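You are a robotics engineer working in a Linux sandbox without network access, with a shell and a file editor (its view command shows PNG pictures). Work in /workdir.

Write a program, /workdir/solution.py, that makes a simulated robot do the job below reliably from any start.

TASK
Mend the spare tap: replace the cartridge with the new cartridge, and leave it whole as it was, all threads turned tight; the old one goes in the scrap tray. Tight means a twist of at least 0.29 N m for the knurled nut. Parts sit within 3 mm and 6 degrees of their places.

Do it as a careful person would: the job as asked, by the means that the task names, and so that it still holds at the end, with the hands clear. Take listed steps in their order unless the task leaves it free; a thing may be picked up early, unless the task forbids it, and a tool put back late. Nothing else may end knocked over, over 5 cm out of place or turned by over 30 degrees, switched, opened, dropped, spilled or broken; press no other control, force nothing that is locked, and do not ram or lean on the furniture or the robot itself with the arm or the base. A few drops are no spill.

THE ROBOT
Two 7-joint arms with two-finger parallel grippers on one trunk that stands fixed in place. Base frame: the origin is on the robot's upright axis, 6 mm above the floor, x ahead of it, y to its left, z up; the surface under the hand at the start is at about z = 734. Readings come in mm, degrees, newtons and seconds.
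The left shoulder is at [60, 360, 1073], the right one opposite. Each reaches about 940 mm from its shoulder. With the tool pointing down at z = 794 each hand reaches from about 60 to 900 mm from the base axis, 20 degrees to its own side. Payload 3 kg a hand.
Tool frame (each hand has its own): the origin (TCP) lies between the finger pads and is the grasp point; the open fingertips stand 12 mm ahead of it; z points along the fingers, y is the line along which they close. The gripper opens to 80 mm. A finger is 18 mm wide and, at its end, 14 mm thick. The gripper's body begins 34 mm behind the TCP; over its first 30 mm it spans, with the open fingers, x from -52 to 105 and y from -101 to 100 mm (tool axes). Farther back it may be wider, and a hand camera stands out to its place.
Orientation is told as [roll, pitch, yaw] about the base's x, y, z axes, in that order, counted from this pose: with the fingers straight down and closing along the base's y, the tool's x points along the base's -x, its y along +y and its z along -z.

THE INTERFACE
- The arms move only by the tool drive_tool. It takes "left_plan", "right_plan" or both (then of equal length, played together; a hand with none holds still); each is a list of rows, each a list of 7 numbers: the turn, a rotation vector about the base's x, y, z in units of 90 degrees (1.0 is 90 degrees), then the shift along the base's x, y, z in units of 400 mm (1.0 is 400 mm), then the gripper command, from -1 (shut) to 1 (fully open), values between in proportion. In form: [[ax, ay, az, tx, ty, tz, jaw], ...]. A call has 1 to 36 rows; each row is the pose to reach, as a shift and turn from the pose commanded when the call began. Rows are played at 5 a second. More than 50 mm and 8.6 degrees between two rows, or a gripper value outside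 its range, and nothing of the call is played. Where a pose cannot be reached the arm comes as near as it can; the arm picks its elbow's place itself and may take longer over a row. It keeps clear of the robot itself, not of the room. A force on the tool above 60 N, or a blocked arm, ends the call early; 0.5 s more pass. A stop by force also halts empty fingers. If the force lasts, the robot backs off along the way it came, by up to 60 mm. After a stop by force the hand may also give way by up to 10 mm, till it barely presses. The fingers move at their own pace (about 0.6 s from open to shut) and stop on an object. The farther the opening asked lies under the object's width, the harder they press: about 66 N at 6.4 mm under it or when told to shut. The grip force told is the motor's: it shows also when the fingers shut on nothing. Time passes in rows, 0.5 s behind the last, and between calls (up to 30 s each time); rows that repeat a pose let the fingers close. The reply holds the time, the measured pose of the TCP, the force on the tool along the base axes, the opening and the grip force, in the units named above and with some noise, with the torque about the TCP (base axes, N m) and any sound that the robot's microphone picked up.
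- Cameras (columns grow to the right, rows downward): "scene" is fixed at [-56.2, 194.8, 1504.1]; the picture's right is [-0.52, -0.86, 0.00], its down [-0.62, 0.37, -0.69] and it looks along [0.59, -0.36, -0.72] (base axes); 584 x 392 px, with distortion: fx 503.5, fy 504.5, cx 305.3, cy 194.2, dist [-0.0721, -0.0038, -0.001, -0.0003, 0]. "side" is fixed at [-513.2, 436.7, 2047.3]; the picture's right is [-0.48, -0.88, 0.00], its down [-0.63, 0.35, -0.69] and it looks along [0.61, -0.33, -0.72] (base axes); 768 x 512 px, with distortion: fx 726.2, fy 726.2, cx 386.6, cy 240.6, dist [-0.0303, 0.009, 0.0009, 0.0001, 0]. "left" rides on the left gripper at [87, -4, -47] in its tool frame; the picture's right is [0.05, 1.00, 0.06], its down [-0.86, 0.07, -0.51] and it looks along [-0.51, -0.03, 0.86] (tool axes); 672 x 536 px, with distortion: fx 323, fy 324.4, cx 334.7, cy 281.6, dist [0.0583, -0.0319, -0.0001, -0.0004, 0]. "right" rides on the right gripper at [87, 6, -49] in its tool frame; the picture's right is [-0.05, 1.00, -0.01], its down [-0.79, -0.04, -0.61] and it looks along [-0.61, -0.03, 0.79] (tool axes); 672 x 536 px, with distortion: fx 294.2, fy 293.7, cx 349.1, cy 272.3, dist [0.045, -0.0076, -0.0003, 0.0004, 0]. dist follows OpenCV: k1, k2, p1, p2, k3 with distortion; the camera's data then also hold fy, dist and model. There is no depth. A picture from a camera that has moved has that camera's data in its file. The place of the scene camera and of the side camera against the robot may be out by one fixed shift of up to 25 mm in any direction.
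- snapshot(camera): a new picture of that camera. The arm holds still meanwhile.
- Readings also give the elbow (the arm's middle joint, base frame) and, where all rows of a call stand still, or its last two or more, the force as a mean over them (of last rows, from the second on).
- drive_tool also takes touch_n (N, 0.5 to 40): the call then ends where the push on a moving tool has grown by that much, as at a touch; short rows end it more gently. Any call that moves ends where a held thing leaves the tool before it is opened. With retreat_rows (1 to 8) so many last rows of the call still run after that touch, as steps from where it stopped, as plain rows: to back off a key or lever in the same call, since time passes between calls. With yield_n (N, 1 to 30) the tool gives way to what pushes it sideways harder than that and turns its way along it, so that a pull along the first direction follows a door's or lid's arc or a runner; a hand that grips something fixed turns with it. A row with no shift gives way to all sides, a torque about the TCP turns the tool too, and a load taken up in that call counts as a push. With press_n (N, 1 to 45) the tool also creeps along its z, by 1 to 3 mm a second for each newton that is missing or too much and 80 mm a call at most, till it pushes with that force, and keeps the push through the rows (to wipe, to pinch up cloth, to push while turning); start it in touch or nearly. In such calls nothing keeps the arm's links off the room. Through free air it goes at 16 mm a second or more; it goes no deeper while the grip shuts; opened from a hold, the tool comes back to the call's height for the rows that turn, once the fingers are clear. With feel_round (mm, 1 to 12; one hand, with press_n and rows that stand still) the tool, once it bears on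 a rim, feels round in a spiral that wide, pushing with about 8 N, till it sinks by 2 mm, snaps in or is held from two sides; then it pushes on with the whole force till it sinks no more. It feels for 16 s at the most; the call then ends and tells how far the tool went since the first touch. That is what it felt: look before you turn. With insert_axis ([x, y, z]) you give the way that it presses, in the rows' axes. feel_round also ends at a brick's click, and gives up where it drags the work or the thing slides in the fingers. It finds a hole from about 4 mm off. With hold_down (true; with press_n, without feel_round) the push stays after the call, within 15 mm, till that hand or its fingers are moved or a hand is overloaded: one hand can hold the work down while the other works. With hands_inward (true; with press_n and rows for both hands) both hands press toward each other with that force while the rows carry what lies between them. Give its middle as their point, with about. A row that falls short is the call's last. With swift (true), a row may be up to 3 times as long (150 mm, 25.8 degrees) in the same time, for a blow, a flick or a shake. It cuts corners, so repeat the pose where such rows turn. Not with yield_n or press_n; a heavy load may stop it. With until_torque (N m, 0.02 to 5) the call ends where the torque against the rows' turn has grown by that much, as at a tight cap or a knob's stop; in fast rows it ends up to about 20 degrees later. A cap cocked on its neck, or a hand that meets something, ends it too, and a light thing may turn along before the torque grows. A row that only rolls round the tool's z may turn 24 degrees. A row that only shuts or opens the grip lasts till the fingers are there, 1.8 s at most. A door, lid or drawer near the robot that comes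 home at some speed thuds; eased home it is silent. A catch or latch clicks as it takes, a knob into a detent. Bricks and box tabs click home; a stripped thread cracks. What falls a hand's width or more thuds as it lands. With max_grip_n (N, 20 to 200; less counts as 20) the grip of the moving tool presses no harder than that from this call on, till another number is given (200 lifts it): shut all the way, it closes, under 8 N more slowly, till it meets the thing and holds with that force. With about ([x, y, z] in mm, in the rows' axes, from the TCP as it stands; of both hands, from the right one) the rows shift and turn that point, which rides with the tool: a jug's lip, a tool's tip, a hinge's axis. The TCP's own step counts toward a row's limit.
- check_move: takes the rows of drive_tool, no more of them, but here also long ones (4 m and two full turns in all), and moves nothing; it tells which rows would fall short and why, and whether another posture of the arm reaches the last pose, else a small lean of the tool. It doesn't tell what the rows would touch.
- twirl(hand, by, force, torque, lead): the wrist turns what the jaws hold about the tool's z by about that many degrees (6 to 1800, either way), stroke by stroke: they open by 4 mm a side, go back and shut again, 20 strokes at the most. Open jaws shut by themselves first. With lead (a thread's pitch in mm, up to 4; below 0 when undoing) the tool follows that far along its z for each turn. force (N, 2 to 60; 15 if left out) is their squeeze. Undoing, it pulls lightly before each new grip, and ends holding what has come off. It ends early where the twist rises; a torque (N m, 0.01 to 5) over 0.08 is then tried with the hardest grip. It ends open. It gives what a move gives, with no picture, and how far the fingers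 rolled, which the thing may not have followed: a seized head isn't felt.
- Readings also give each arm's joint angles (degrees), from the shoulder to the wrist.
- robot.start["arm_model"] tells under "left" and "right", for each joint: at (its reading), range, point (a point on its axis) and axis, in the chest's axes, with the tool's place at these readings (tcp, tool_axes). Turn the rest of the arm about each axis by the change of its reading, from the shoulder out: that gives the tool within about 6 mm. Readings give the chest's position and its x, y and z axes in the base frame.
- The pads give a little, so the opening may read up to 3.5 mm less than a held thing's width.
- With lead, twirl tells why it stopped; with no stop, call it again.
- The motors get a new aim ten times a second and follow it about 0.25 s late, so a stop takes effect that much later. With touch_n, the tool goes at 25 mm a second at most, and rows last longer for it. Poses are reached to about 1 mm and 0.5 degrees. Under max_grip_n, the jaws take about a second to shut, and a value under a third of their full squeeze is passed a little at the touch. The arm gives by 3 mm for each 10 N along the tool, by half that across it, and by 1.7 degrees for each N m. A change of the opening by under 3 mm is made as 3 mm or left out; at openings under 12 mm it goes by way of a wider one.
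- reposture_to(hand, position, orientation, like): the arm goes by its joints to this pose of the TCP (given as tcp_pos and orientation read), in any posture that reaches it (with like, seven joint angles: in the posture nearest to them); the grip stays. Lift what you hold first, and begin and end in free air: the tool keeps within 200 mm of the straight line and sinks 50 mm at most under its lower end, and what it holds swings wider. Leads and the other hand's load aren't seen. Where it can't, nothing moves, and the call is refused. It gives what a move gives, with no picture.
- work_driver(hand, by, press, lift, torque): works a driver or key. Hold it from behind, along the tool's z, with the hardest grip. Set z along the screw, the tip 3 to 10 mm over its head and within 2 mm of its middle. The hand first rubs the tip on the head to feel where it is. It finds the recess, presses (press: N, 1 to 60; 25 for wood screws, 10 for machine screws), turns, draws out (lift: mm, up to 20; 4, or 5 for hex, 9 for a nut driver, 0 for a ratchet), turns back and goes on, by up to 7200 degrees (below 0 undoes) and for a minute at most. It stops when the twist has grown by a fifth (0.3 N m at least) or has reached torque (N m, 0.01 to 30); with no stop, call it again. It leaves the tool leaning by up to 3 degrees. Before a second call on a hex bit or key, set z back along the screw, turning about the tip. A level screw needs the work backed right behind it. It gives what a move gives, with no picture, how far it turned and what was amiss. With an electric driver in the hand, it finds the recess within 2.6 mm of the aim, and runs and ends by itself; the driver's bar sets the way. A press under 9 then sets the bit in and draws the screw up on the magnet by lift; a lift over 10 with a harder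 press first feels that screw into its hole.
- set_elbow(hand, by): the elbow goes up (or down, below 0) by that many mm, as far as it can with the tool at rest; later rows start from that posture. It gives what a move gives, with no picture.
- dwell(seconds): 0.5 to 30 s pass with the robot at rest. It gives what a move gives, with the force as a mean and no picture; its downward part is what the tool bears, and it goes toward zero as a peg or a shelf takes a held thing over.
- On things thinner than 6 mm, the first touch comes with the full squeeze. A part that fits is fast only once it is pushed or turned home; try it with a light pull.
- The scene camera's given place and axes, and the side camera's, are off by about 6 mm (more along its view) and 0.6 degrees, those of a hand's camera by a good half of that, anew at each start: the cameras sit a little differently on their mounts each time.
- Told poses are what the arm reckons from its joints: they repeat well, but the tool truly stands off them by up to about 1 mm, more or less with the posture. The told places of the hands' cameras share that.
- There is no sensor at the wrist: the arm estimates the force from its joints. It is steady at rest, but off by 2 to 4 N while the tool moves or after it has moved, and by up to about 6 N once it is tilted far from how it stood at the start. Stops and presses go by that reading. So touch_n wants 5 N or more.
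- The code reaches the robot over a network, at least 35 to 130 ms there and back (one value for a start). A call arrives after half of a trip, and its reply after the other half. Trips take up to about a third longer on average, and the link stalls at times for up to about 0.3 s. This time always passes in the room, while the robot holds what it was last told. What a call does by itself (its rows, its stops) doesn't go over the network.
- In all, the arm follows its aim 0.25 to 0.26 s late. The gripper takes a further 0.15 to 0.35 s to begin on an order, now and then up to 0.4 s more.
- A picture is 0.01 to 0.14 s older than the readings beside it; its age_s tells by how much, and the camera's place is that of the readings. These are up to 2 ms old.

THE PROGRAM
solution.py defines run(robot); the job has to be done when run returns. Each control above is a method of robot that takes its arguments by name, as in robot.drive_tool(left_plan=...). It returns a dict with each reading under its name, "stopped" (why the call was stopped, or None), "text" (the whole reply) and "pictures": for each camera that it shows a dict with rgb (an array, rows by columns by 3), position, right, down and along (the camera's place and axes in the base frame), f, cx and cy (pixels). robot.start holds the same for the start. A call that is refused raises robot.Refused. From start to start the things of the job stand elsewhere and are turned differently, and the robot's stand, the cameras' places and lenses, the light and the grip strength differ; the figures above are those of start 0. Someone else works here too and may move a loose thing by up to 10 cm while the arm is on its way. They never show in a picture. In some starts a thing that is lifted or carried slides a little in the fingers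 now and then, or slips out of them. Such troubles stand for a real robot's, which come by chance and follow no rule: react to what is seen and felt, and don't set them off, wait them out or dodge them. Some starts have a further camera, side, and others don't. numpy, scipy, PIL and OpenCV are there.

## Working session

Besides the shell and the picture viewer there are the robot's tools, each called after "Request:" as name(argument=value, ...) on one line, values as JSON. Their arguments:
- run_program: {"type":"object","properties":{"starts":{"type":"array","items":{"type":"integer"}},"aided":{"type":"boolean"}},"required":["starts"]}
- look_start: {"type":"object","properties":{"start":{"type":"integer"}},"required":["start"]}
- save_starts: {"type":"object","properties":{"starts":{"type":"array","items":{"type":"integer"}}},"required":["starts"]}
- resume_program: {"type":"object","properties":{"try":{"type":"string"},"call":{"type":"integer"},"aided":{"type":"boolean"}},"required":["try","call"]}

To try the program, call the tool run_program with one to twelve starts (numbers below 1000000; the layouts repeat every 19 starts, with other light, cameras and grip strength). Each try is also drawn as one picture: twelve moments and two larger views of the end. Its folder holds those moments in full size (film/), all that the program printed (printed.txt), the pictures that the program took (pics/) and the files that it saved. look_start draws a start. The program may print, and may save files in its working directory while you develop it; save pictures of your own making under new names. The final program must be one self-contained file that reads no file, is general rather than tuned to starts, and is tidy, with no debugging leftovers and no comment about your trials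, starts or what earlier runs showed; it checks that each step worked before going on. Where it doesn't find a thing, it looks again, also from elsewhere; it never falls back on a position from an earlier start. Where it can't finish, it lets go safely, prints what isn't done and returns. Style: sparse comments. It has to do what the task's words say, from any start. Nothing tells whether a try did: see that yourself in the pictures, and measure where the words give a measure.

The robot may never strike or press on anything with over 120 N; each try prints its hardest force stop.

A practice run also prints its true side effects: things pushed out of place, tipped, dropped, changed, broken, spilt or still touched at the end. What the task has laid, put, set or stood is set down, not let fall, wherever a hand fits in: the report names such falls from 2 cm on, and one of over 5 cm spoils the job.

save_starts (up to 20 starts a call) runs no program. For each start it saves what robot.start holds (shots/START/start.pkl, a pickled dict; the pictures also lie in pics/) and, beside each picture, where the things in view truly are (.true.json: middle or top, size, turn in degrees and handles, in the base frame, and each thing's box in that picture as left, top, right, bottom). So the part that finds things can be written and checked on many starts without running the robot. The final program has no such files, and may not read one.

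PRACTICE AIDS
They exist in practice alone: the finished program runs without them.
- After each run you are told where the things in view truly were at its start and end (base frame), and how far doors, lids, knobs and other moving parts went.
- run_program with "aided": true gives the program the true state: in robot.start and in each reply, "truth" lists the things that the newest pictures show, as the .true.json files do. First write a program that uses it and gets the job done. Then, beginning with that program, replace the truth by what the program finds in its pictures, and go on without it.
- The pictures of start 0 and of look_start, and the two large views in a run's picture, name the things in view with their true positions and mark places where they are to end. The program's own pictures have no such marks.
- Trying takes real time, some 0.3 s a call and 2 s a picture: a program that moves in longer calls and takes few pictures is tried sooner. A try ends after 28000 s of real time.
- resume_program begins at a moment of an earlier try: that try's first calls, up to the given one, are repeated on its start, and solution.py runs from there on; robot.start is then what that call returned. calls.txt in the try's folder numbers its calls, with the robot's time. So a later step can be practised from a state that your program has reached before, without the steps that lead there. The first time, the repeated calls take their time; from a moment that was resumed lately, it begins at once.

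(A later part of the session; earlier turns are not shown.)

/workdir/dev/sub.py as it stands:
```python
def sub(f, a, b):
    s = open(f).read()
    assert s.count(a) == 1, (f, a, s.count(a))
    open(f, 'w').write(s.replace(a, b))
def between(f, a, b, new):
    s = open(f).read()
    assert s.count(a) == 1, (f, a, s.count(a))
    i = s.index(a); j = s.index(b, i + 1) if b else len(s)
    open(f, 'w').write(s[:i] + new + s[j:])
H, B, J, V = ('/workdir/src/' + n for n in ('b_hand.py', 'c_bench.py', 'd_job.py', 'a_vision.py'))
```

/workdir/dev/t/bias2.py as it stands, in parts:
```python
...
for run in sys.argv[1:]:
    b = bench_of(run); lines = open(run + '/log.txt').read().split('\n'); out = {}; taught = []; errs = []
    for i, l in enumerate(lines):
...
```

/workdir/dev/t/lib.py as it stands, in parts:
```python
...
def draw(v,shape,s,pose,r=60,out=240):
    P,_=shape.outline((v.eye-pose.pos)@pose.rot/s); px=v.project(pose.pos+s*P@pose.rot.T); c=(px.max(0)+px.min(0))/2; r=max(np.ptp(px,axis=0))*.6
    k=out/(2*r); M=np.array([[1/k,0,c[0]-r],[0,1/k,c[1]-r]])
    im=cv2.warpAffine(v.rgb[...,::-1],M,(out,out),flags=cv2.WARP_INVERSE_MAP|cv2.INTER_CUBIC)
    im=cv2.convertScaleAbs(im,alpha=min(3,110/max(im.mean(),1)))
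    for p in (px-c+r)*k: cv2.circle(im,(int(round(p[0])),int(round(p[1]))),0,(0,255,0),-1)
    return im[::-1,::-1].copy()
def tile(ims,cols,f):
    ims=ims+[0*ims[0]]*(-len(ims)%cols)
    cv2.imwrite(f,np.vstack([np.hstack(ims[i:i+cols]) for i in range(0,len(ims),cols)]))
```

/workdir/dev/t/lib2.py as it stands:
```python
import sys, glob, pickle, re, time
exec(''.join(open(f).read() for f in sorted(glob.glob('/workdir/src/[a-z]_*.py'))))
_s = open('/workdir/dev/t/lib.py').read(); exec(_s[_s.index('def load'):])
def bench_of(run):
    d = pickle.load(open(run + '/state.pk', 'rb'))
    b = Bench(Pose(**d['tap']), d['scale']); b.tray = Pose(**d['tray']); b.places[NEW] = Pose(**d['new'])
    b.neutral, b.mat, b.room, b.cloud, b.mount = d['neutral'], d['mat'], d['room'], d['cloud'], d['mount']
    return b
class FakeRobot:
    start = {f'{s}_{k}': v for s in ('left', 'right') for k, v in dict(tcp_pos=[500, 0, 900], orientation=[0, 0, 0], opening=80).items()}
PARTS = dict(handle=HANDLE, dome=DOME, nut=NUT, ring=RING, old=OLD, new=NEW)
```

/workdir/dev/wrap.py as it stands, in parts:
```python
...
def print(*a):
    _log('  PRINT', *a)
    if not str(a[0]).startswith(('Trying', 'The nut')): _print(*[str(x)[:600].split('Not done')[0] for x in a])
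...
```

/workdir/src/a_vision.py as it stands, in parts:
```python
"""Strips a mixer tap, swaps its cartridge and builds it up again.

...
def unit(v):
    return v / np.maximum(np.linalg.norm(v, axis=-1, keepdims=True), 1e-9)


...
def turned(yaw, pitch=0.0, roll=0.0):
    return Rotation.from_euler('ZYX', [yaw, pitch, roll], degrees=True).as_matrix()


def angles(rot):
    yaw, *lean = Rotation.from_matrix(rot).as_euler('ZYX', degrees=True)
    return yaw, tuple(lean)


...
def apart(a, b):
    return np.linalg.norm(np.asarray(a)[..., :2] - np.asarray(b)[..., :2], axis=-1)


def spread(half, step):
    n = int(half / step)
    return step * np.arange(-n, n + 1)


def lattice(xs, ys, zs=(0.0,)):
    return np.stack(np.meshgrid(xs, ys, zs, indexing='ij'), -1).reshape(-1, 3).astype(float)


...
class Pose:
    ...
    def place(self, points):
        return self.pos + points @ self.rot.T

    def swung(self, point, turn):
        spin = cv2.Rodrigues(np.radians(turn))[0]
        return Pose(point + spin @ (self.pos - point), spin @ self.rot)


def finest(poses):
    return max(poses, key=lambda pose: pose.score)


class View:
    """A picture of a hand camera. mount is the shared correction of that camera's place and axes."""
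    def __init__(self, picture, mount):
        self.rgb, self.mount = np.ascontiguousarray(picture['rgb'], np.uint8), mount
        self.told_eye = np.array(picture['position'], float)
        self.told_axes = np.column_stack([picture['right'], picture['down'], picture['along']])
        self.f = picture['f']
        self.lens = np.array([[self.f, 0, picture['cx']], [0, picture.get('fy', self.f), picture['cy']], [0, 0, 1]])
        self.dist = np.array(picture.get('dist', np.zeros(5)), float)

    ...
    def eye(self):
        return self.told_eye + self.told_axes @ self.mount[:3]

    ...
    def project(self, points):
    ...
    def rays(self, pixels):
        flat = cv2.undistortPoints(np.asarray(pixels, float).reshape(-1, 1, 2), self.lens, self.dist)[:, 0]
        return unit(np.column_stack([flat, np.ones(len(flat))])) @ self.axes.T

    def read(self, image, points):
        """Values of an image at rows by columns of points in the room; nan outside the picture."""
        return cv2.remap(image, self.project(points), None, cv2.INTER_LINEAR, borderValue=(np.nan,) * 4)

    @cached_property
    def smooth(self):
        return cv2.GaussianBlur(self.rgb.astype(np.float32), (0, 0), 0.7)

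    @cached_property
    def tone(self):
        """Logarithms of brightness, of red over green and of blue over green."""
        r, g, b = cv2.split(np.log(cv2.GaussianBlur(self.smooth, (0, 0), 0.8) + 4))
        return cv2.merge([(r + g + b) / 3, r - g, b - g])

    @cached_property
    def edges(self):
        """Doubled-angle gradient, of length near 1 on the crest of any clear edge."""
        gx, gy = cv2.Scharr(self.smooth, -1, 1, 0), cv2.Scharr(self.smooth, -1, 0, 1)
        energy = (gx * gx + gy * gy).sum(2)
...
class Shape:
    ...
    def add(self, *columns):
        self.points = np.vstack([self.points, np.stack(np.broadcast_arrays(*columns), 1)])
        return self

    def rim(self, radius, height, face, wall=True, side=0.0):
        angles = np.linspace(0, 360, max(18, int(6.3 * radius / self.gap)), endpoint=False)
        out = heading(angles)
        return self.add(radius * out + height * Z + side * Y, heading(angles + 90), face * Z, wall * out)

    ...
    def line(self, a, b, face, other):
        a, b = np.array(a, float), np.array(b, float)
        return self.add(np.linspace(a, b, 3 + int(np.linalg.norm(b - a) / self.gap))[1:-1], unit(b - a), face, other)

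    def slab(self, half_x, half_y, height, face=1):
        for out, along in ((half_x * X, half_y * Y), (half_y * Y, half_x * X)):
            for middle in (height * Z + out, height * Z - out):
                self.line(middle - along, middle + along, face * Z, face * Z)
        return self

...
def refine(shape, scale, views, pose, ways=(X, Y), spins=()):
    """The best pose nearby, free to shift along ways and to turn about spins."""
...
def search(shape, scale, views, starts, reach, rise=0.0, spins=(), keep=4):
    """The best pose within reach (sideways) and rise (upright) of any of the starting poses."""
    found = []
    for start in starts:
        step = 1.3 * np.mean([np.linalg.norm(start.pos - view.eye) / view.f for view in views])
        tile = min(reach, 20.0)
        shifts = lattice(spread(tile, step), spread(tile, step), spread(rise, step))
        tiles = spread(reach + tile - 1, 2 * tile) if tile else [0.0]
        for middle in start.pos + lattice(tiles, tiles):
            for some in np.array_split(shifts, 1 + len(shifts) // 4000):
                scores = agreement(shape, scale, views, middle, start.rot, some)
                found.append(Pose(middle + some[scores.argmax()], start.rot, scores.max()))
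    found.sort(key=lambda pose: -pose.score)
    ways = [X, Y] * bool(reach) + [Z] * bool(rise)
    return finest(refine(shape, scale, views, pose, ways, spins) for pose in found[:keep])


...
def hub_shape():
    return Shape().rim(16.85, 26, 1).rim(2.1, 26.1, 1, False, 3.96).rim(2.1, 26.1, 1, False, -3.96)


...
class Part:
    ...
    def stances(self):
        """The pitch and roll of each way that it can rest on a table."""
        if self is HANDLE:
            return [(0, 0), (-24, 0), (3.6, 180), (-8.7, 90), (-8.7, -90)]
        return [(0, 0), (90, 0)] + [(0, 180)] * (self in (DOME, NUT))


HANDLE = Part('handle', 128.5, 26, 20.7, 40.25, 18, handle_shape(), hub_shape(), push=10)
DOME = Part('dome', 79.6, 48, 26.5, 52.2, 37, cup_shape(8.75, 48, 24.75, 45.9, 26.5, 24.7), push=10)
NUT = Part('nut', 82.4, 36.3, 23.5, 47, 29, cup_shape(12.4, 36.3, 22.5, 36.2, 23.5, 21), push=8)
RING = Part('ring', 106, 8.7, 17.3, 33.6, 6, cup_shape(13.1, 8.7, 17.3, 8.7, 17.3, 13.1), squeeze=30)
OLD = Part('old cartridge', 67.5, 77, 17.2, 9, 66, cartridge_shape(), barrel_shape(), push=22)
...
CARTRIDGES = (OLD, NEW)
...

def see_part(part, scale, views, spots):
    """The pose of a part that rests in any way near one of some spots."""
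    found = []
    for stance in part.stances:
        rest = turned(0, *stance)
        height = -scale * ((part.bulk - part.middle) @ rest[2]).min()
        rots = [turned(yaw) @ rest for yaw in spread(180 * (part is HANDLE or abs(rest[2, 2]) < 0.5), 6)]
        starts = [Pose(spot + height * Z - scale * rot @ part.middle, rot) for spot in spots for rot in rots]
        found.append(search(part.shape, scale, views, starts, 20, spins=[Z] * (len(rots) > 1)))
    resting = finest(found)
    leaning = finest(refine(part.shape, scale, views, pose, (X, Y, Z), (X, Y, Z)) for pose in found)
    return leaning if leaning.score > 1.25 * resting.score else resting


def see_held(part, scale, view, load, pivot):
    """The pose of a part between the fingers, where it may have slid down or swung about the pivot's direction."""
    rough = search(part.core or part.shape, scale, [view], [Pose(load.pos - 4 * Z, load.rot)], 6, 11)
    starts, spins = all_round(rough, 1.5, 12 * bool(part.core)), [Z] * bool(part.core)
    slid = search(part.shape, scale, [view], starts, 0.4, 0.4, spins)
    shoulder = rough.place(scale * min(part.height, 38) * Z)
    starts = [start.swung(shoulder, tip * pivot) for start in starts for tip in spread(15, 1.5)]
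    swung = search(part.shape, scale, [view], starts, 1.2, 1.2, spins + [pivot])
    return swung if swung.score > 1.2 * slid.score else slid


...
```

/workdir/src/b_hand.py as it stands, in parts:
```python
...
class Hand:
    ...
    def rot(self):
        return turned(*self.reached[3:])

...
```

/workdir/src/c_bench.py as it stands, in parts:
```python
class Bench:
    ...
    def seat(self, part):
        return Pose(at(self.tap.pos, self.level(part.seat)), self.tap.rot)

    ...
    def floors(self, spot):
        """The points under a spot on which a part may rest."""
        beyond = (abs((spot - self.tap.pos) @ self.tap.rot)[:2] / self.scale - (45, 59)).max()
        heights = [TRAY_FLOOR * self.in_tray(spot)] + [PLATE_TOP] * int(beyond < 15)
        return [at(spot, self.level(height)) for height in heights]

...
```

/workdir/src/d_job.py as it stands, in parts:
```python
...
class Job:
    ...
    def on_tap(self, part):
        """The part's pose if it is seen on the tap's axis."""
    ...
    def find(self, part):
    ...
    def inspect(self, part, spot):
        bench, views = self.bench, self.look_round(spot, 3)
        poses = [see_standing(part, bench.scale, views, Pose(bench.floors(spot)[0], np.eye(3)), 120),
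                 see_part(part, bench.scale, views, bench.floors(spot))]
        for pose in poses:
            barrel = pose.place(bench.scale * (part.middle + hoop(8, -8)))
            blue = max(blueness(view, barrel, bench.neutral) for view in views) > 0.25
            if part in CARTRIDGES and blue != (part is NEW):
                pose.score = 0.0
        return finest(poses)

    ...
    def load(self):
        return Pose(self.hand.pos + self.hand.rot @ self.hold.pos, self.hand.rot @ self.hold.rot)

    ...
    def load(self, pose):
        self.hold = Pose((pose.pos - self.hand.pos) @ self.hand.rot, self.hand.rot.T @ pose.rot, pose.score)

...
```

```bash
cd /workdir && cat > dev/ev.py <<'EOF'
"""ev.py runs... : the mishaps of runs, with the truth beside each find"""
import sys, re
for run in sys.argv[1:]:
    print('==', run); truth = {}; n = 0; last = None; reps = 0; k = 0; shown = {}
    for l in open(run + '/log.txt'):
        l = l.rstrip()
        if not l.startswith(' '):
            m = re.match(r'\d+', l)
            n = m[0] if m else n
            for a, c, y, t in re.findall(r'(\w+):\[([^\]]*)\] y(-?\d+) t(\d+)', l): truth[a] = f'[{c}] y{y} t{t}'.replace(', ', ',')
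            continue
        o = None
        if '> inspect' in l: k += 1
        if 'DROP' in l and '**' in l: o = re.sub(r'\.\d', '', l.strip())
        elif l.startswith('  !!') and 'DROP' not in l: o = re.sub(r'<.*>|\[.*\]|Mishap', '', l.strip())
        elif l.startswith('  > find ') and k: o = f'find({k}) ' + re.sub(r'\.\d\b', '', l.split(None, 2)[2]).replace(', ', ',')
        elif l.startswith('  > shift'): o = 'shifted ' + l.split()[2]
        if o:
            name = re.search(r'handle|dome|nut|ring|old|new', l.replace('hold', ''))
            if name and 'DROP' not in o: o += ' TRUE ' + truth.get(name[0], '?')
            k = 0
            key = re.sub(r'<.*>', '', o); shown[key] = shown.get(key, 0) + 1
            if shown[key] <= 1 + ('TRUE' not in o): print(n, re.sub(' +', ' ', o.replace(' cartridge', '')))
EOF
python3 dev/ev.py runs/023_*
```

```text
== runs/023_start23
72 !! park ('it slipped out of the fingers')
101 find(1) dome = <[584,63,739] y0 s0.37> TRUE [585,63,762] y-14 t0
224 ** DROP new put_on [29, 55, 102]
255 find(1) new = <[525,178,756] y148 t90 s0.37> TRUE [494,199,755] y-32 t90
279 shifted new TRUE [392,-26,776] y-143 t0
318 find(1) ring = <[463,203,739] y0 s0.54> TRUE [464,203,743] y-3 t0
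327 ** DROP ring put_on [-20, 182, 112]
358 find(1) ring = <[458,207,739] y0 s0.56> TRUE [459,207,743] y-1 t0
362 !! pick ring ('it was no longer there') TRUE [401,254,743] y-1 t1
372 find(1) ring = <[400,254,739] y0 s0.57> TRUE [401,254,743] y-1 t1
408 ** DROP nut put_on [88, -58, 65]
447 find(2) nut = <[625,-124,774] y-180 t180 s0.39> TRUE [572,-39,822] y87 t3
453 find(1) nut = <[625,-124,774] y-180 t180 s0.39> TRUE [572,-39,822] y87 t3
472 shifted nut TRUE [329,-100,761] y-25 t90
479 find(1) nut = <[313,-92,762] y-24 t90 s0.53> TRUE [329,-100,761] y-25 t90
497 shifted nut TRUE [487,118,756] y-93 t0
603 ** DROP handle put_on [-45, 53, 153]
660 find(6) handle = <[478,-166,762] y90 t90 s0.30> TRUE [268,-64,15] y63 t0
715 find(7) handle = <[369,-205,758] y-3 t173 s0.34> TRUE [268,-64,15] y63 t0
724 !! shift handle ('the fingers did not close on it') TRUE [268,-64,15] y63 t0
755 !! inspect handle ('the left arm was stopped on its way') TRUE [268,-64,15] y63 t0
763 !! shift handle ('the left arm was stopped on its way') TRUE [268,-64,15] y63 t0
== runs/023_start26
53 ** DROP handle park [-13, 68, 158]
79 find(1) handle = <[493,281,743] y120 s0.55> TRUE [511,253,760] y120 t0
93 ** DROP dome park [-8, 73, 158]
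151 !! inspect dome ('the left arm was stopped on its way') TRUE [496,197,771] y169 t90
199 ** DROP nut park [-21, 55, 157]
240 find(2) nut = <[310,471,743] y0 s0.44> TRUE [312,473,763] y39 t5
324 ** DROP ring put_on [-38, 113, 32]
356 find(1) ring = <[399,226,743] y0 s0.58> TRUE [400,226,748] y-52 t0
499 find(7) dome = <[518,191,770] y168 t90 s0.28> TRUE [496,197,771] y169 t90
499 !! shift dome ('neither hand can get at it') TRUE [496,197,771] y169 t90
== runs/023_start27
175 ** DROP old park [6, -47, 110]
238 find(6) old = <[592,8,769] y-12 t4 s0.30> TRUE [588,8,809] y-10 t4
294 find(7) old = <[592,8,769] y-8 t4 s0.30> TRUE [588,8,809] y-10 t4
320 shifted old TRUE [596,-68,791] y-5 t0
349 shifted new TRUE [486,-5,787] y108 t0
369 ** DROP new put_on [-94, -66, 83]
400 find(1) new = <[507,-19,764] y-40 t79 s0.43> TRUE [539,-45,771] y135 t78
424 shifted new TRUE [425,121,766] y3 t90
431 find(1) new = <[465,123,768] y-177 t90 s0.47> TRUE [425,121,766] y3 t90
443 !! park ('it slipped out of the fingers')
550 !! find new ('it was not found') TRUE [421,213,24] y-42 t90
== runs/023_start28
51 ** DROP handle park [-6, 57, 165]
77 find(1) handle = <[620,471,738] y32 s0.38> TRUE [591,452,757] y34 t0
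152 ** DROP nut park [-43, 31, 165]
183 find(1) nut = <[458,330,738] y0 s0.65> TRUE [459,331,756] y106 t0
216 ** DROP old park [13, -158, 89]
280 find(6) old = <[458,337,738] y22 s0.29> TRUE [597,-104,764] y34 t83
336 find(7) old = <[452,328,738] y97 s0.32> TRUE [597,-104,764] y34 t83
351 !! shift old ('the fingers did not close on it') TRUE [597,-104,764] y34 t83
== runs/023_start29
174 ** DROP old park [14, -128, 90]
225 !! inspect old ('the left arm was stopped on its way') TRUE [531,-72,757] y62 t81
233 find(1) old = <[636,153,733] y-115 s0.23> TRUE [531,-72,757] y62 t81
292 find(7) old = <[636,165,733] y-35 s0.32> TRUE [531,-72,757] y62 t81
303 !! shift old ('the fingers did not close on it') TRUE [531,-72,757] y62 t81
== runs/023_start30
131 ** DROP nut park [4, 81, 151]
181 !! inspect nut ('the left arm was stopped on its way') TRUE [731,535,753] y-36 t90
191 !! find nut ('it was not found') TRUE [731,535,753] y-36 t90
== runs/023_start31
122 ** DROP nut park [46, -45, 149]
159 find(2) nut = <[675,-60,757] y177 t90 s0.48> TRUE [658,-59,756] y-3 t90
192 ** DROP old park [-100, 116, 95]
258 !! find old ('it was not found') TRUE [359,25,761] y-43 t80
320 find(6) old = <[374,57,757] y-113 t83 s0.25> TRUE [359,25,761] y-43 t80
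378 find(7) old = <[373,57,756] y-111 t81 s0.25> TRUE [359,25,761] y-43 t80
392 ** DROP new put_on [84, -139, 100]
423 find(1) new = <[597,-217,752] y21 t90 s0.48> TRUE [632,-204,752] y21 t90
431 !! shift new ('neither hand can get at it') TRUE [632,-204,752] y21 t90
== runs/023_start32
224 ** DROP ring put_on [-48, -87, 148]
255 find(1) ring = <[411,-46,735] y0 s0.53> TRUE [411,-47,738] y39 t0
257 !! shift ring ('neither hand can get at it') TRUE [411,-47,738] y39 t0
```

```bash
cd /workdir && cat > dev/t/near.py <<'EOF'
exec(open('/workdir/dev/t/lib2.py').read())
def triples(run, b, first=0):
    """(part key, spot, views) of each inspect in a run"""
    lines = open(run + '/log.txt').read().split('\n'); looks = []
    for l in lines:
        m = re.match(r'(\d+) look inspect', l)
        if m: looks.append(int(m[1]))
        m = re.match(r'  > inspect  (\w+)[^\[]*(\[[^\]]*\])', l)
        if m and looks[-1] >= first: yield m[1], np.array(eval(m[2])), [f'{run}/{n:03d}_inspect.pkl' for n in looks[-3:]]
def crop(v, p, r=70, out=230):
    c = v.project(p); k = out / (2 * r * v.f / np.linalg.norm(p - v.eye)); M = np.array([[1 / k, 0, c[0] - out / 2 / k], [0, 1 / k, c[1] - out / 2 / k]])
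    return cv2.warpAffine(v.rgb[..., ::-1], M, (out, out), flags=cv2.WARP_INVERSE_MAP | cv2.INTER_CUBIC)
if __name__ == '__main__' and 'near' in sys.argv[0]:
    ims = []
    for s, k, p in ((27, 'old', (588, 8, 809)), (28, 'old', (597, -104, 764)), (29, 'old', (531, -72, 757)), (31, 'old', (359, 25, 761)), (26, 'dome', (496, 197, 771)), (32, 'ring', (411, -47, 738)), (31, 'new', (632, -204, 752)), (27, 'new', (539, -45, 771))):
        run = f'runs/023_start{s}'; b = bench_of(run); p = np.array(p, float)
        ts = [t for t in triples(run, b) if t[0] == k][:7]
        print(s, k, [int(apart(t[1], p)) for t in ts])
        t = min(ts, key=lambda t: apart(t[1], p))
        ims += [crop(load(f, b.mount), p, 70 if k == 'old' else 130) for f in t[2]]
    tile(ims, 6, 'my/m.png')
EOF
python3 dev/t/near.py
```

```text
27 old [103, 8, 116, 144, 94, 133, 3]
28 old [14, 509, 493, 448, 502, 58, 463]
29 old [6, 166, 215, 236, 110, 248, 27]
31 old [10, 197, 380, 449, 343, 371, 10]
26 dome [25, 21, 32, 249, 204, 1, 99]
32 ring [1]
31 new [22, 13, 13, 13, 13, 13]
27 new [22, 15, 193, 167, 303, 283, 310]
```

View /workdir/my/m.png

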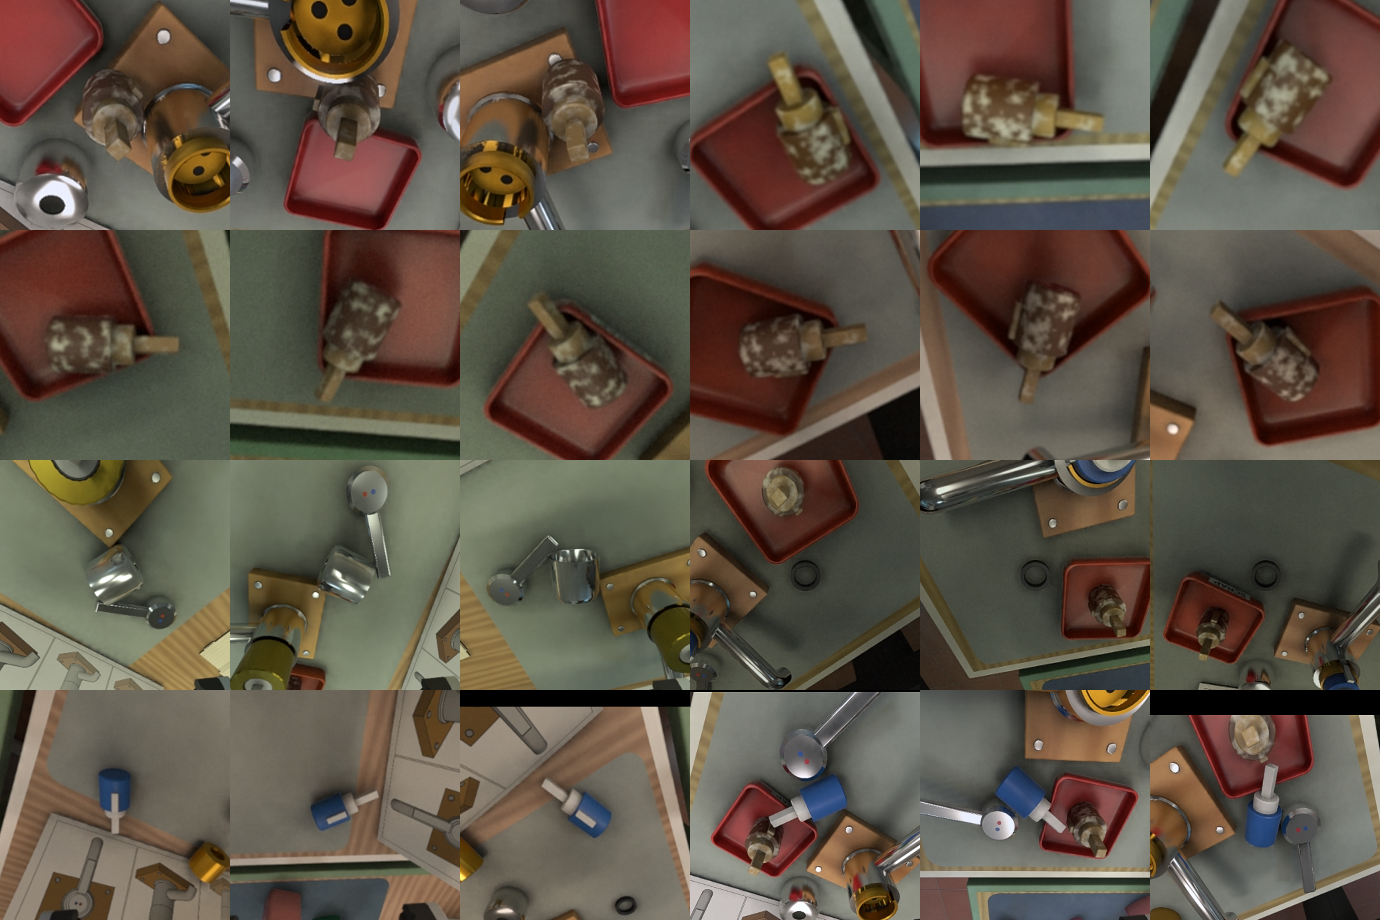

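```bash
cd /workdir && cat > dev/seg.sh <<'EOF'
#!/bin/bash
# seg.sh run from to : compact log lines
awk -v a=$2 -v b=$3 '/^[0-9]/{n=$1} n>=a && n<=b' runs/$1/log.txt | grep -v -E "^[0-9]+ look [a-z_]+$|> (recover|remove|see_standing)" | sed -E 's/ Tz=[^ ]*//; s/ j=\[[^]]*\]//; s/stopped in row [0-9]* \([a-z]* hand\): //; s/ t=[0-9.]*//; s/ cartridge//; s/, /,/g; s/ +/ /g' | cut -c1-${4:-210}
EOF
chmod +x dev/seg.sh; dev/seg.sh 023_start27 400 443
```

```text
 > see_part new 1.06 [ ] [[521.6,-30.0,748.3]] = <[507.8,-19.3,764.9] y-40.9 t79 s0.43> 
 > inspect new [521.6,-30.0,773.3] = <[507.8,-19.3,764.9] y-40.9 t79 s0.43> 
 > find new = <[507.8,-19.3,764.9] y-40.9 t79 s0.43> 
401 l inspect p=[526.8,-34.3,946.5] o=[-0.3,0.1,32.6] F=[-2.0,-1.2,0.8] w=79.9 g=0
403 l inspect p=[527.2,-34.8,947.1] o=[-0.2,0.2,-87.3] F=[-2.3,-0.9,-0.2] w=79.9 g=0
405 l inspect p=[527.0,-35.0,947.0] o=[-0.2,0.2,152.5] F=[0.7,-2.5,0.3] w=79.9 g=0
 > see_part new 1.06 [ ] [[527.2,-34.9,748.3]] = <[507.9,-19.3,765.6] y-39.3 t78 s0.38> 
 > inspect new [527.2,-34.9,770.0] = <[507.9,-19.3,765.6] y-39.3 t78 s0.38> 
 > find new = <[507.9,-19.3,765.6] y-39.3 t78 s0.38> 
409 l shift p=[554.4,-56.5,946.6] o=[-0.4,-6.6,-47.1] F=[-1.8,-1.4,-0.4] w=31.4 g=0
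410 l shift p=[555.3,-56.9,946.8] o=[-0.4,-6.9,-39.4] F=[-0.1,-1.0,-1.0] w=31.4 g=0
411 l shift p=[555.2,-57.1,842.5] o=[-0.3,-6.9,-39.5] F=[-1.4,-2.1,-1.8] w=31.4 g=0
412 l grasp p=[555.1,-57.2,842.6] o=[-0.4,-6.9,-39.5] F=[-1.4,-2.1,-1.8] w=31.4 g=0
413 l grasp p=[560.1,-62.0,788.0] o=[-0.4,-6.9,-39.5] F=[-2.0,-2.0,1.5] w=31.4 g=0
414 l clamp p=[560.1,-62.0,788.0] o=[-0.3,-6.9,-39.5] F=[-1.9,-2.0,1.4] w=11.6 g=42
415 l shift p=[558.0,-59.0,817.7] o=[-0.3,-6.9,-39.5] F=[-1.7,-1.3,-1.6] w=11.6 g=42 new:[536,-43,801] y135 t78
417 l park p=[557.6,-59.8,900.2] o=[-0.4,-6.8,-39.5] F=[-1.6,-1.8,-3.6] w=11.6 g=42 new:[536,-43,883] y135 t78
418 l park p=[395.4,121.5,899.5] o=[-0.1,4.0,-178.1] F=[-0.9,-2.0,-0.5] w=8.6 g=42 new:[425,122,887] y2 t91
419 l park p=[394.8,121.8,825.9] o=[-0.1,4.0,-178.6] F=[-1.5,-1.1,0.0] w=8.6 g=42 new:[424,122,813] y1 t91
420 l set_down p=[395.9,121.6,795.7] o=[-0.2,4.0,-178.6] F=[-0.2,-1.2,-0.8] w=8.6 g=42 new:[425,122,783] y1 t91
 > measure_hold = new<[-70.9,0.5,-14.5] y-0.6 t85 s0.30>
422 l set_down p=[396.1,121.2,778.9] o=[-0.2,4.0,-178.6] F=[-1.9,-1.0,0.0] w=8.6 g=42 TOUCH new:[426,121,766] y1 t91
423 l release p=[395.6,121.4,778.9] o=[-0.2,4.0,-178.6] F=[-1.6,-0.3,-1.2] w=31.4 g=0 new:[425,121,766] y3 t90
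424 l release p=[392.1,121.2,823.9] o=[-0.1,4.0,-178.6] F=[-0.1,-2.2,-2.2] w=31.4 g=0
 > set_down 748.34 = 
 > park [4.00 0.00] = 
 > shift new = 
425 l inspect p=[392.4,121.7,946.9] o=[-0.1,4.0,-178.6] F=[-0.3,-1.0,-0.4] w=31.4 g=0
426 l inspect p=[442.0,122.3,946.9] o=[0.1,0.1,161.3] F=[-1.2,-1.5,-0.2] w=31.4 g=0
428 l inspect p=[441.9,122.8,946.7] o=[-0.1,0.1,-78.6] F=[-1.3,-4.1,0.2] w=31.4 g=0
430 l inspect p=[441.9,122.8,946.6] o=[-0.1,-0.1,41.3] F=[-0.6,-2.7,-0.9] w=31.4 g=0
 > see_part new 1.06 [ ] [[442.4,122.2,748.3]] = <[465.4,123.7,768.7] y-177.3 t90 s0.47> 
 > inspect new [442.4,122.2,769.8] = <[465.4,123.7,768.7] y-177.3 t90 s0.47> 
 > find new = <[465.4,123.7,768.7] y-177.3 t90 s0.47> 
436 l shift p=[368.2,120.1,947.1] o=[-0.6,-29.5,3.4] F=[-0.2,-1.3,-1.1] w=31.4 g=0
437 l shift p=[368.4,119.2,817.3] o=[-0.6,-29.6,3.3] F=[-0.9,0.7,0.0] w=31.4 g=0
438 l grasp p=[368.3,119.1,817.4] o=[-0.6,-29.6,3.2] F=[-1.0,0.5,0.1] w=31.4 g=0
439 l grasp p=[395.2,120.9,769.4] o=[-0.6,-29.6,3.2] F=[-0.2,-1.2,0.6] w=31.4 g=0
440 l clamp p=[395.2,120.8,769.4] o=[-0.6,-29.6,3.2] F=[0.0,-1.3,0.6] w=9.6 g=42
441 l shift p=[380.1,120.2,795.1] o=[-0.6,-29.5,3.3] F=[-0.5,0.3,-3.2] w=9.6 g=42 new:[410,121,792] y3 t90
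443 l park p=[380.0,119.7,860.4] o=[-0.7,-29.4,3.1] F=[-0.5,-1.1,-1.5] w=0.0 g=33 the held thing left the tool new:[332,122,679] y0 t108
 !! park [60.00 0.00] Mishap('it slipped out of the fingers')
 PRINT Trying to fit the new: it slipped out of the fingers.
```

```bash
cd /workdir && python3 - <<'EOF'
exec(open('/workdir/dev/sub.py').read())
sub(V, '''        self.rgb, self.mount = np.ascontiguousarray(picture['rgb'], np.uint8), mount
''', '''        self.picture, self.rgb, self.mount = picture, np.ascontiguousarray(picture['rgb'], np.uint8), mount
''')
sub(V, '''    @cached_property
    def smooth(self):''', '''    @cached_property
    def coarse(self):
        halved = {key: self.picture[key] / 2 for key in ('f', 'fy', 'cx', 'cy') if key in self.picture}
        return View(dict(self.picture, rgb=cv2.pyrDown(self.rgb), **halved), self.mount)

    @cached_property
    def smooth(self):''')
sub(V, '''        tile = min(reach, 20.0)
        shifts = lattice(spread(tile, step), spread(tile, step), spread(rise, step))
        tiles = spread(reach + tile - 1, 2 * tile) if tile else [0.0]
''', '''        tile = min(reach, 32.0)
        shifts = lattice(spread(tile, step), spread(tile, step), spread(rise, step))
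        tiles = spread(reach + tile - 1, 2 * tile) if tile else [0.0]
''')
between(V, 'def see_part(part, scale, views, spots):', 'def see_held(', '''def see_part(part, scale, views, spots):
    """The pose of a part that rests in any way near one of some spots, or leans on something there."""
    def fit(stance):
        rest = turned(0, *stance)
        height = -scale * ((part.bulk - part.middle) @ rest[2]).min()
        rots = [turned(yaw) @ rest for yaw in spread(180 * (part is HANDLE or stance[0] % 180 > 0), 6 if part.core else 10)]
        starts = [Pose(spot + height * Z - scale * rot @ part.middle, rot) for spot in spots for rot in rots]
        spins = [Z] * (len(rots) > 1)
        pose = search(part.shape, scale, [view.coarse for view in views], starts, 32, spins=spins)
        rolls = [pose.swung(pose.pos, roll * pose.rot[:, 2]) for roll in spread(180 * (part in CARTRIDGES), 10)]
        return search(part.shape, scale, views, rolls, 3, spins=spins)

    resting = [fit(stance) for stance in part.stances]
    leaning = finest(refine(part.shape, scale, views, pose, (X, Y, Z), (X, Y, Z))
                     for pose in resting + [fit((tilt, 0)) for tilt in part.leans])
    return leaning if leaning.score > 1.25 * finest(resting).score else finest(resting)


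''')
sub(V, '''        return [(0, 0), (90, 0)] + [(0, 180)] * (self in (DOME, NUT))
''', '''        return [(0, 0), (90, 0)] + [(0, 180)] * (self in (DOME, NUT))

    @property
    def leans(self):
        """Tilts that it may have against the plate or the tray."""
        return (66, 74, 82) if self in CARTRIDGES else () if self is HANDLE else (20, 35, 50, 70)
''')
sub(V, "tiles = spread(reach + tile - 1, 2 * tile) if tile else [0.0]", "tiles = spread(reach + tile - 1, 2 * tile) if reach > tile else [0.0]")
sub(J, "np.eye(3)), 120)", "np.eye(3)), 96)")
EOF
cat > dev/t/parts.py <<'EOF'
"""parts.py true|false runs : see_part on the inspects of runs"""
exec(open('/workdir/dev/t/near.py').read().split("if __name__")[0])
def centre(part, s, p): return p.place(s * np.array({HANDLE: (-33, 0, 16)}.get(part, (0, 0, part.height / 2))))
def cases(runs, want):
    for run in runs:
        b = bench_of(run); done = set()
        for k, spot, fs in triples(run, b):
            d = pickle.load(open(fs[-1], 'rb'))['truth']; t = d[k]; true = apart(t['centre'], spot) < 55 and t['centre'][2] > 700
            key = (k, tuple(t['centre'])) if true else (k, tuple(np.round(spot[:2] / 60)))
            if true == want and key not in done:
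                done.add(key); yield run, b, k, spot, fs, d
if 'parts' in sys.argv[0]:
  for run, b, k, spot, fs, d in cases(sys.argv[2:], sys.argv[1] == 'true'):
    vs = [load(f, b.mount) for f in fs]; t0 = time.time(); t = d[k]
    p = see_part(PARTS[k], b.scale, vs, b.floors(spot)); c = centre(PARTS[k], b.scale, p)
    near = min((apart(x['centre'], c), n) for n, x in d.items() if n != k)
    print(run[-2:], fs[-1].split('/')[-1][:3], k, f"s{p.score:.2f} t{p.tilt:.0f}/{t['tilt']} err {np.linalg.norm(c - t['centre']):.1f}" if sys.argv[1] == 'true' else f's{p.score:.2f} t{p.tilt:.0f} {near[1]} {near[0]:.0f}', f'{time.time() - t0:.0f}s', flush=True)
EOF
(python3 dev/t/parts.py true runs/023_start2[3678] > /tmp/a.txt & python3 dev/t/parts.py true runs/023_start{29,30,31,32} runs/020_start{15,26} > /tmp/b.txt; wait); cat /tmp/a.txt /tmp/b.txt | column -c 200
```

```text
bash: column: command not found
```

```bash
cat /tmp/a.txt /tmp/b.txt | paste - - -d'|'
```

```text
23 101 dome s0.37 t0/0 err 0.7 10s|23 255 new s0.48 t90/90 err 1.8 15s
23 318 ring s0.54 t0/0 err 0.7 5s|23 479 nut s0.53 t90/90 err 1.1 8s
26 079 handle s0.38 t0/0 err 1.1 20s|26 124 dome s0.32 t90/90 err 1.5 9s
26 240 nut s0.44 t0/5 err 2.6 7s|26 356 ring s0.58 t0/0 err 0.5 6s
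27 212 old s0.30 t4/4 err 2.2 40s|27 400 new s0.51 t78/78 err 2.9 27s
27 431 new s0.50 t89/90 err 3.2 22s|28 183 nut s0.65 t0/0 err 1.8 4s
28 248 old s0.29 t84/83 err 1.9 6s|29 206 old s0.30 t83/81 err 2.1 21s
31 159 nut s0.46 t90/90 err 2.0 6s|31 223 old s0.29 t81/80 err 2.7 12s
31 423 new s0.49 t90/90 err 0.3 17s|32 255 ring s0.53 t0/0 err 1.2 5s
15 076 handle s0.39 t176/176 err 1.6 20s|15 242 ring s0.53 t0/0 err 2.0 6s
15 402 handle s0.33 t90/90 err 1.7 24s|15 428 handle s0.32 t90/90 err 1.7 25s
15 505 handle s0.23 t90/90 err 42.3 24s|26 321 dome s0.46 t0/0 err 1.2 10s
```

```bash
cd /workdir; (timeout 560 python3 dev/t/parts.py false runs/023_start2[367] > /tmp/a.txt & timeout 560 python3 dev/t/parts.py false runs/023_start{28,29,30,31} runs/020_start{15,26} > /tmp/b.txt; wait); cat /tmp/a.txt /tmp/b.txt | wc -l; cat /tmp/a.txt /tmp/b.txt | sort -k4 -r | head -24 | paste - - - -d'|'
```

```text
68
23 453 nut s0.39 t180 tray 125 6s|23 447 nut s0.39 t180 tray 125 6s|28 077 handle s0.32 t176 dome 279 12s
23 641 handle s0.30 t176 tray 75 21s|23 703 handle s0.27 t90 tray 222 14s|23 715 handle s0.27 t176 old 125 20s
23 660 handle s0.27 t176 new 199 21s|31 153 nut s0.27 t17 dome 4 8s|15 461 handle s0.26 t176 old 53 30s
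15 443 handle s0.25 t90 ring 37 22s|30 162 nut s0.25 t21 dome 4 6s|30 174 nut s0.24 t31 dome 8 6s
26 142 dome s0.23 t90 tray 27 12s|26 327 dome s0.22 t90 tray 12 5s|26 499 dome s0.22 t90 handle 131 8s
30 180 nut s0.22 t87 tray 58 7s|23 635 handle s0.20 t90 old 34 14s|26 485 dome s0.20 t90 old 12 10s
29 243 old s0.20 t5 nut 5 15s|30 251 nut s0.19 t90 tray 57 7s|28 362 old s0.19 t90 nut 17 10s
29 218 old s0.19 t1 nut 6 17s|26 150 dome s0.18 t90 tray 17 10s|30 408 nut s0.18 t0 handle 37 6s
```

```bash
cd /workdir; cat > dev/t/hd.py <<'EOF'
exec(open('/workdir/dev/t/lib2.py').read())
run = 'runs/020_start15'; b = bench_of(run); ims = []
for ns, pos, yaw, st in (((72, 74, 76), (354.3, 151.5, 759.6), 92.1, (3.6, 180)), ((398, 400, 402), (387.1, 193.5, 753.6), 0, None), ((424, 426, 428), (381.2, 170.6, 753.6), 0, None)):
    vs = [load(f'{run}/{n:03d}_inspect.pkl', b.mount) for n in ns]
    p = see_part(HANDLE, b.scale, vs, b.floors(np.array(pos))); p = refine(HANDLE.shape, b.scale, vs, p, (X, Y, Z), (X, Y, Z))
    print(p.pos, angles(p.rot), p.score); pickle.dump((p.pos, p.rot), open(f'/tmp/h{ns[0]}.pk', 'wb'))
    ims += [draw(v, HANDLE.shape, b.scale, p, out=400) for v in vs]
tile(ims, 3, 'my/m.png')
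EOF
python3 dev/t/hd.py
```

```text
[354.2408619  151.2059831  759.65995758] (np.float64(-87.498665397634), (np.float64(6.033090902316505), np.float64(-179.70727971085662))) 0.4257679283618927
[387.14040823 193.6546196  753.12598725] (np.float64(-65.48939077510077), (np.float64(-10.481550547647744), np.float64(-89.67714776526513))) 0.35056447982788086
[381.34328044 170.56869639 753.06214906] (np.float64(-59.935953615981575), (np.float64(-8.648085547860868), np.float64(-89.27547380781395))) 0.3282460868358612
```

View /workdir/my/m.png

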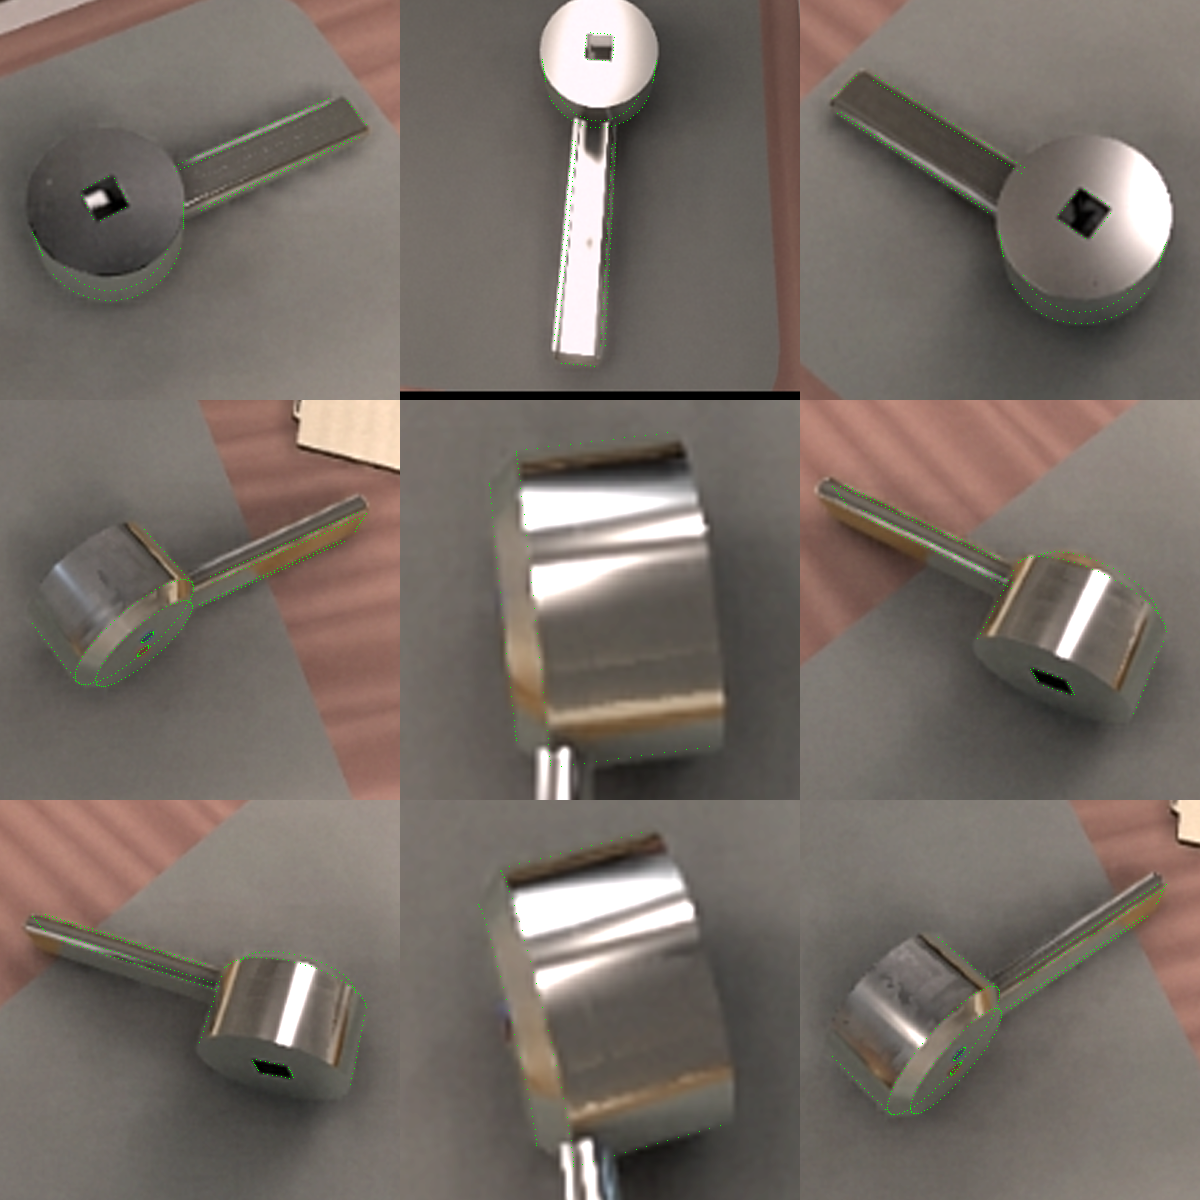

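```bash
cd /workdir; cat > dev/t/hd2.py <<'EOF'
exec(open('/workdir/dev/t/lib2.py').read())
run = 'runs/020_start15'; b = bench_of(run)
def shp(wall, thick, inner):
    shape = hub_shape().rim(20.7, 22, 1).wall(20.7, 0, 22).rim(20.7, 0, -1, wall).slab(5, 5, 0, -1)
    for side, (half, root, face) in product((1, -1), ((6.5, 23.7, Z), (7.75, 22.4, Z), (7.75, 25 - thick, -Z), (6.5, 23.7 - thick, -Z))[:3 + inner]):
        shape.line((-24, side * half, root), (-82, side * half, root + 8.45), face, unit(face + 0.5 * side * Y))
    return shape.line((-85.5, -6, 31.5), (-85.5, 6, 31.5), Z, -Z)
cs = [([load(f'{run}/{n + d:03d}_inspect.pkl', b.mount) for d in (0, 2, 4)], Pose(*pickle.load(open(f'/tmp/h{n}.pk', 'rb')))) for n in (72, 398, 424)]
cs.append(([load(sorted(glob.glob(run + '/*on_tap.pkl'))[0], b.mount)], b.seat(HANDLE)))
for wall, thick, inner in product((False, True), (5, 6, 7), (0, 1)):
    ps = [refine(shp(wall, thick, inner), b.scale, vs, p, (X, Y, Z), (X, Y, Z)) for vs, p in cs]
    print(wall, thick, inner, [f'{p.score:.2f}/{angles(p.rot)[1][0]:.1f}' for p in ps])
EOF
python3 dev/t/hd2.py
```

```text
False 5 0 ['0.50/3.7', '0.33/-11.1', '0.34/-10.5', '0.46/-2.0']
False 5 1 ['0.46/4.0', '0.34/-11.7', '0.34/-10.5', '0.46/-2.0']
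False 6 0 ['0.50/3.3', '0.33/-10.7', '0.33/-9.9', '0.46/-2.0']
False 6 1 ['0.46/3.2', '0.34/-10.8', '0.34/-10.4', '0.46/-2.0']
False 7 0 ['0.47/5.1', '0.33/-10.5', '0.32/-8.6', '0.46/-2.0']
False 7 1 ['0.45/2.1', '0.33/-9.8', '0.33/-8.5', '0.46/-2.0']
True 5 0 ['0.50/3.7', '0.33/-11.0', '0.34/-10.7', '0.43/-2.0']
True 5 1 ['0.46/4.0', '0.34/-11.7', '0.34/-10.9', '0.43/-2.0']
True 6 0 ['0.50/3.3', '0.33/-11.1', '0.33/-10.5', '0.43/-2.0']
True 6 1 ['0.46/3.2', '0.34/-11.1', '0.34/-10.4', '0.43/-2.0']
True 7 0 ['0.47/5.1', '0.33/-10.4', '0.32/-8.8', '0.43/-2.0']
True 7 1 ['0.45/2.1', '0.33/-9.7', '0.33/-8.6', '0.43/-2.0']
```

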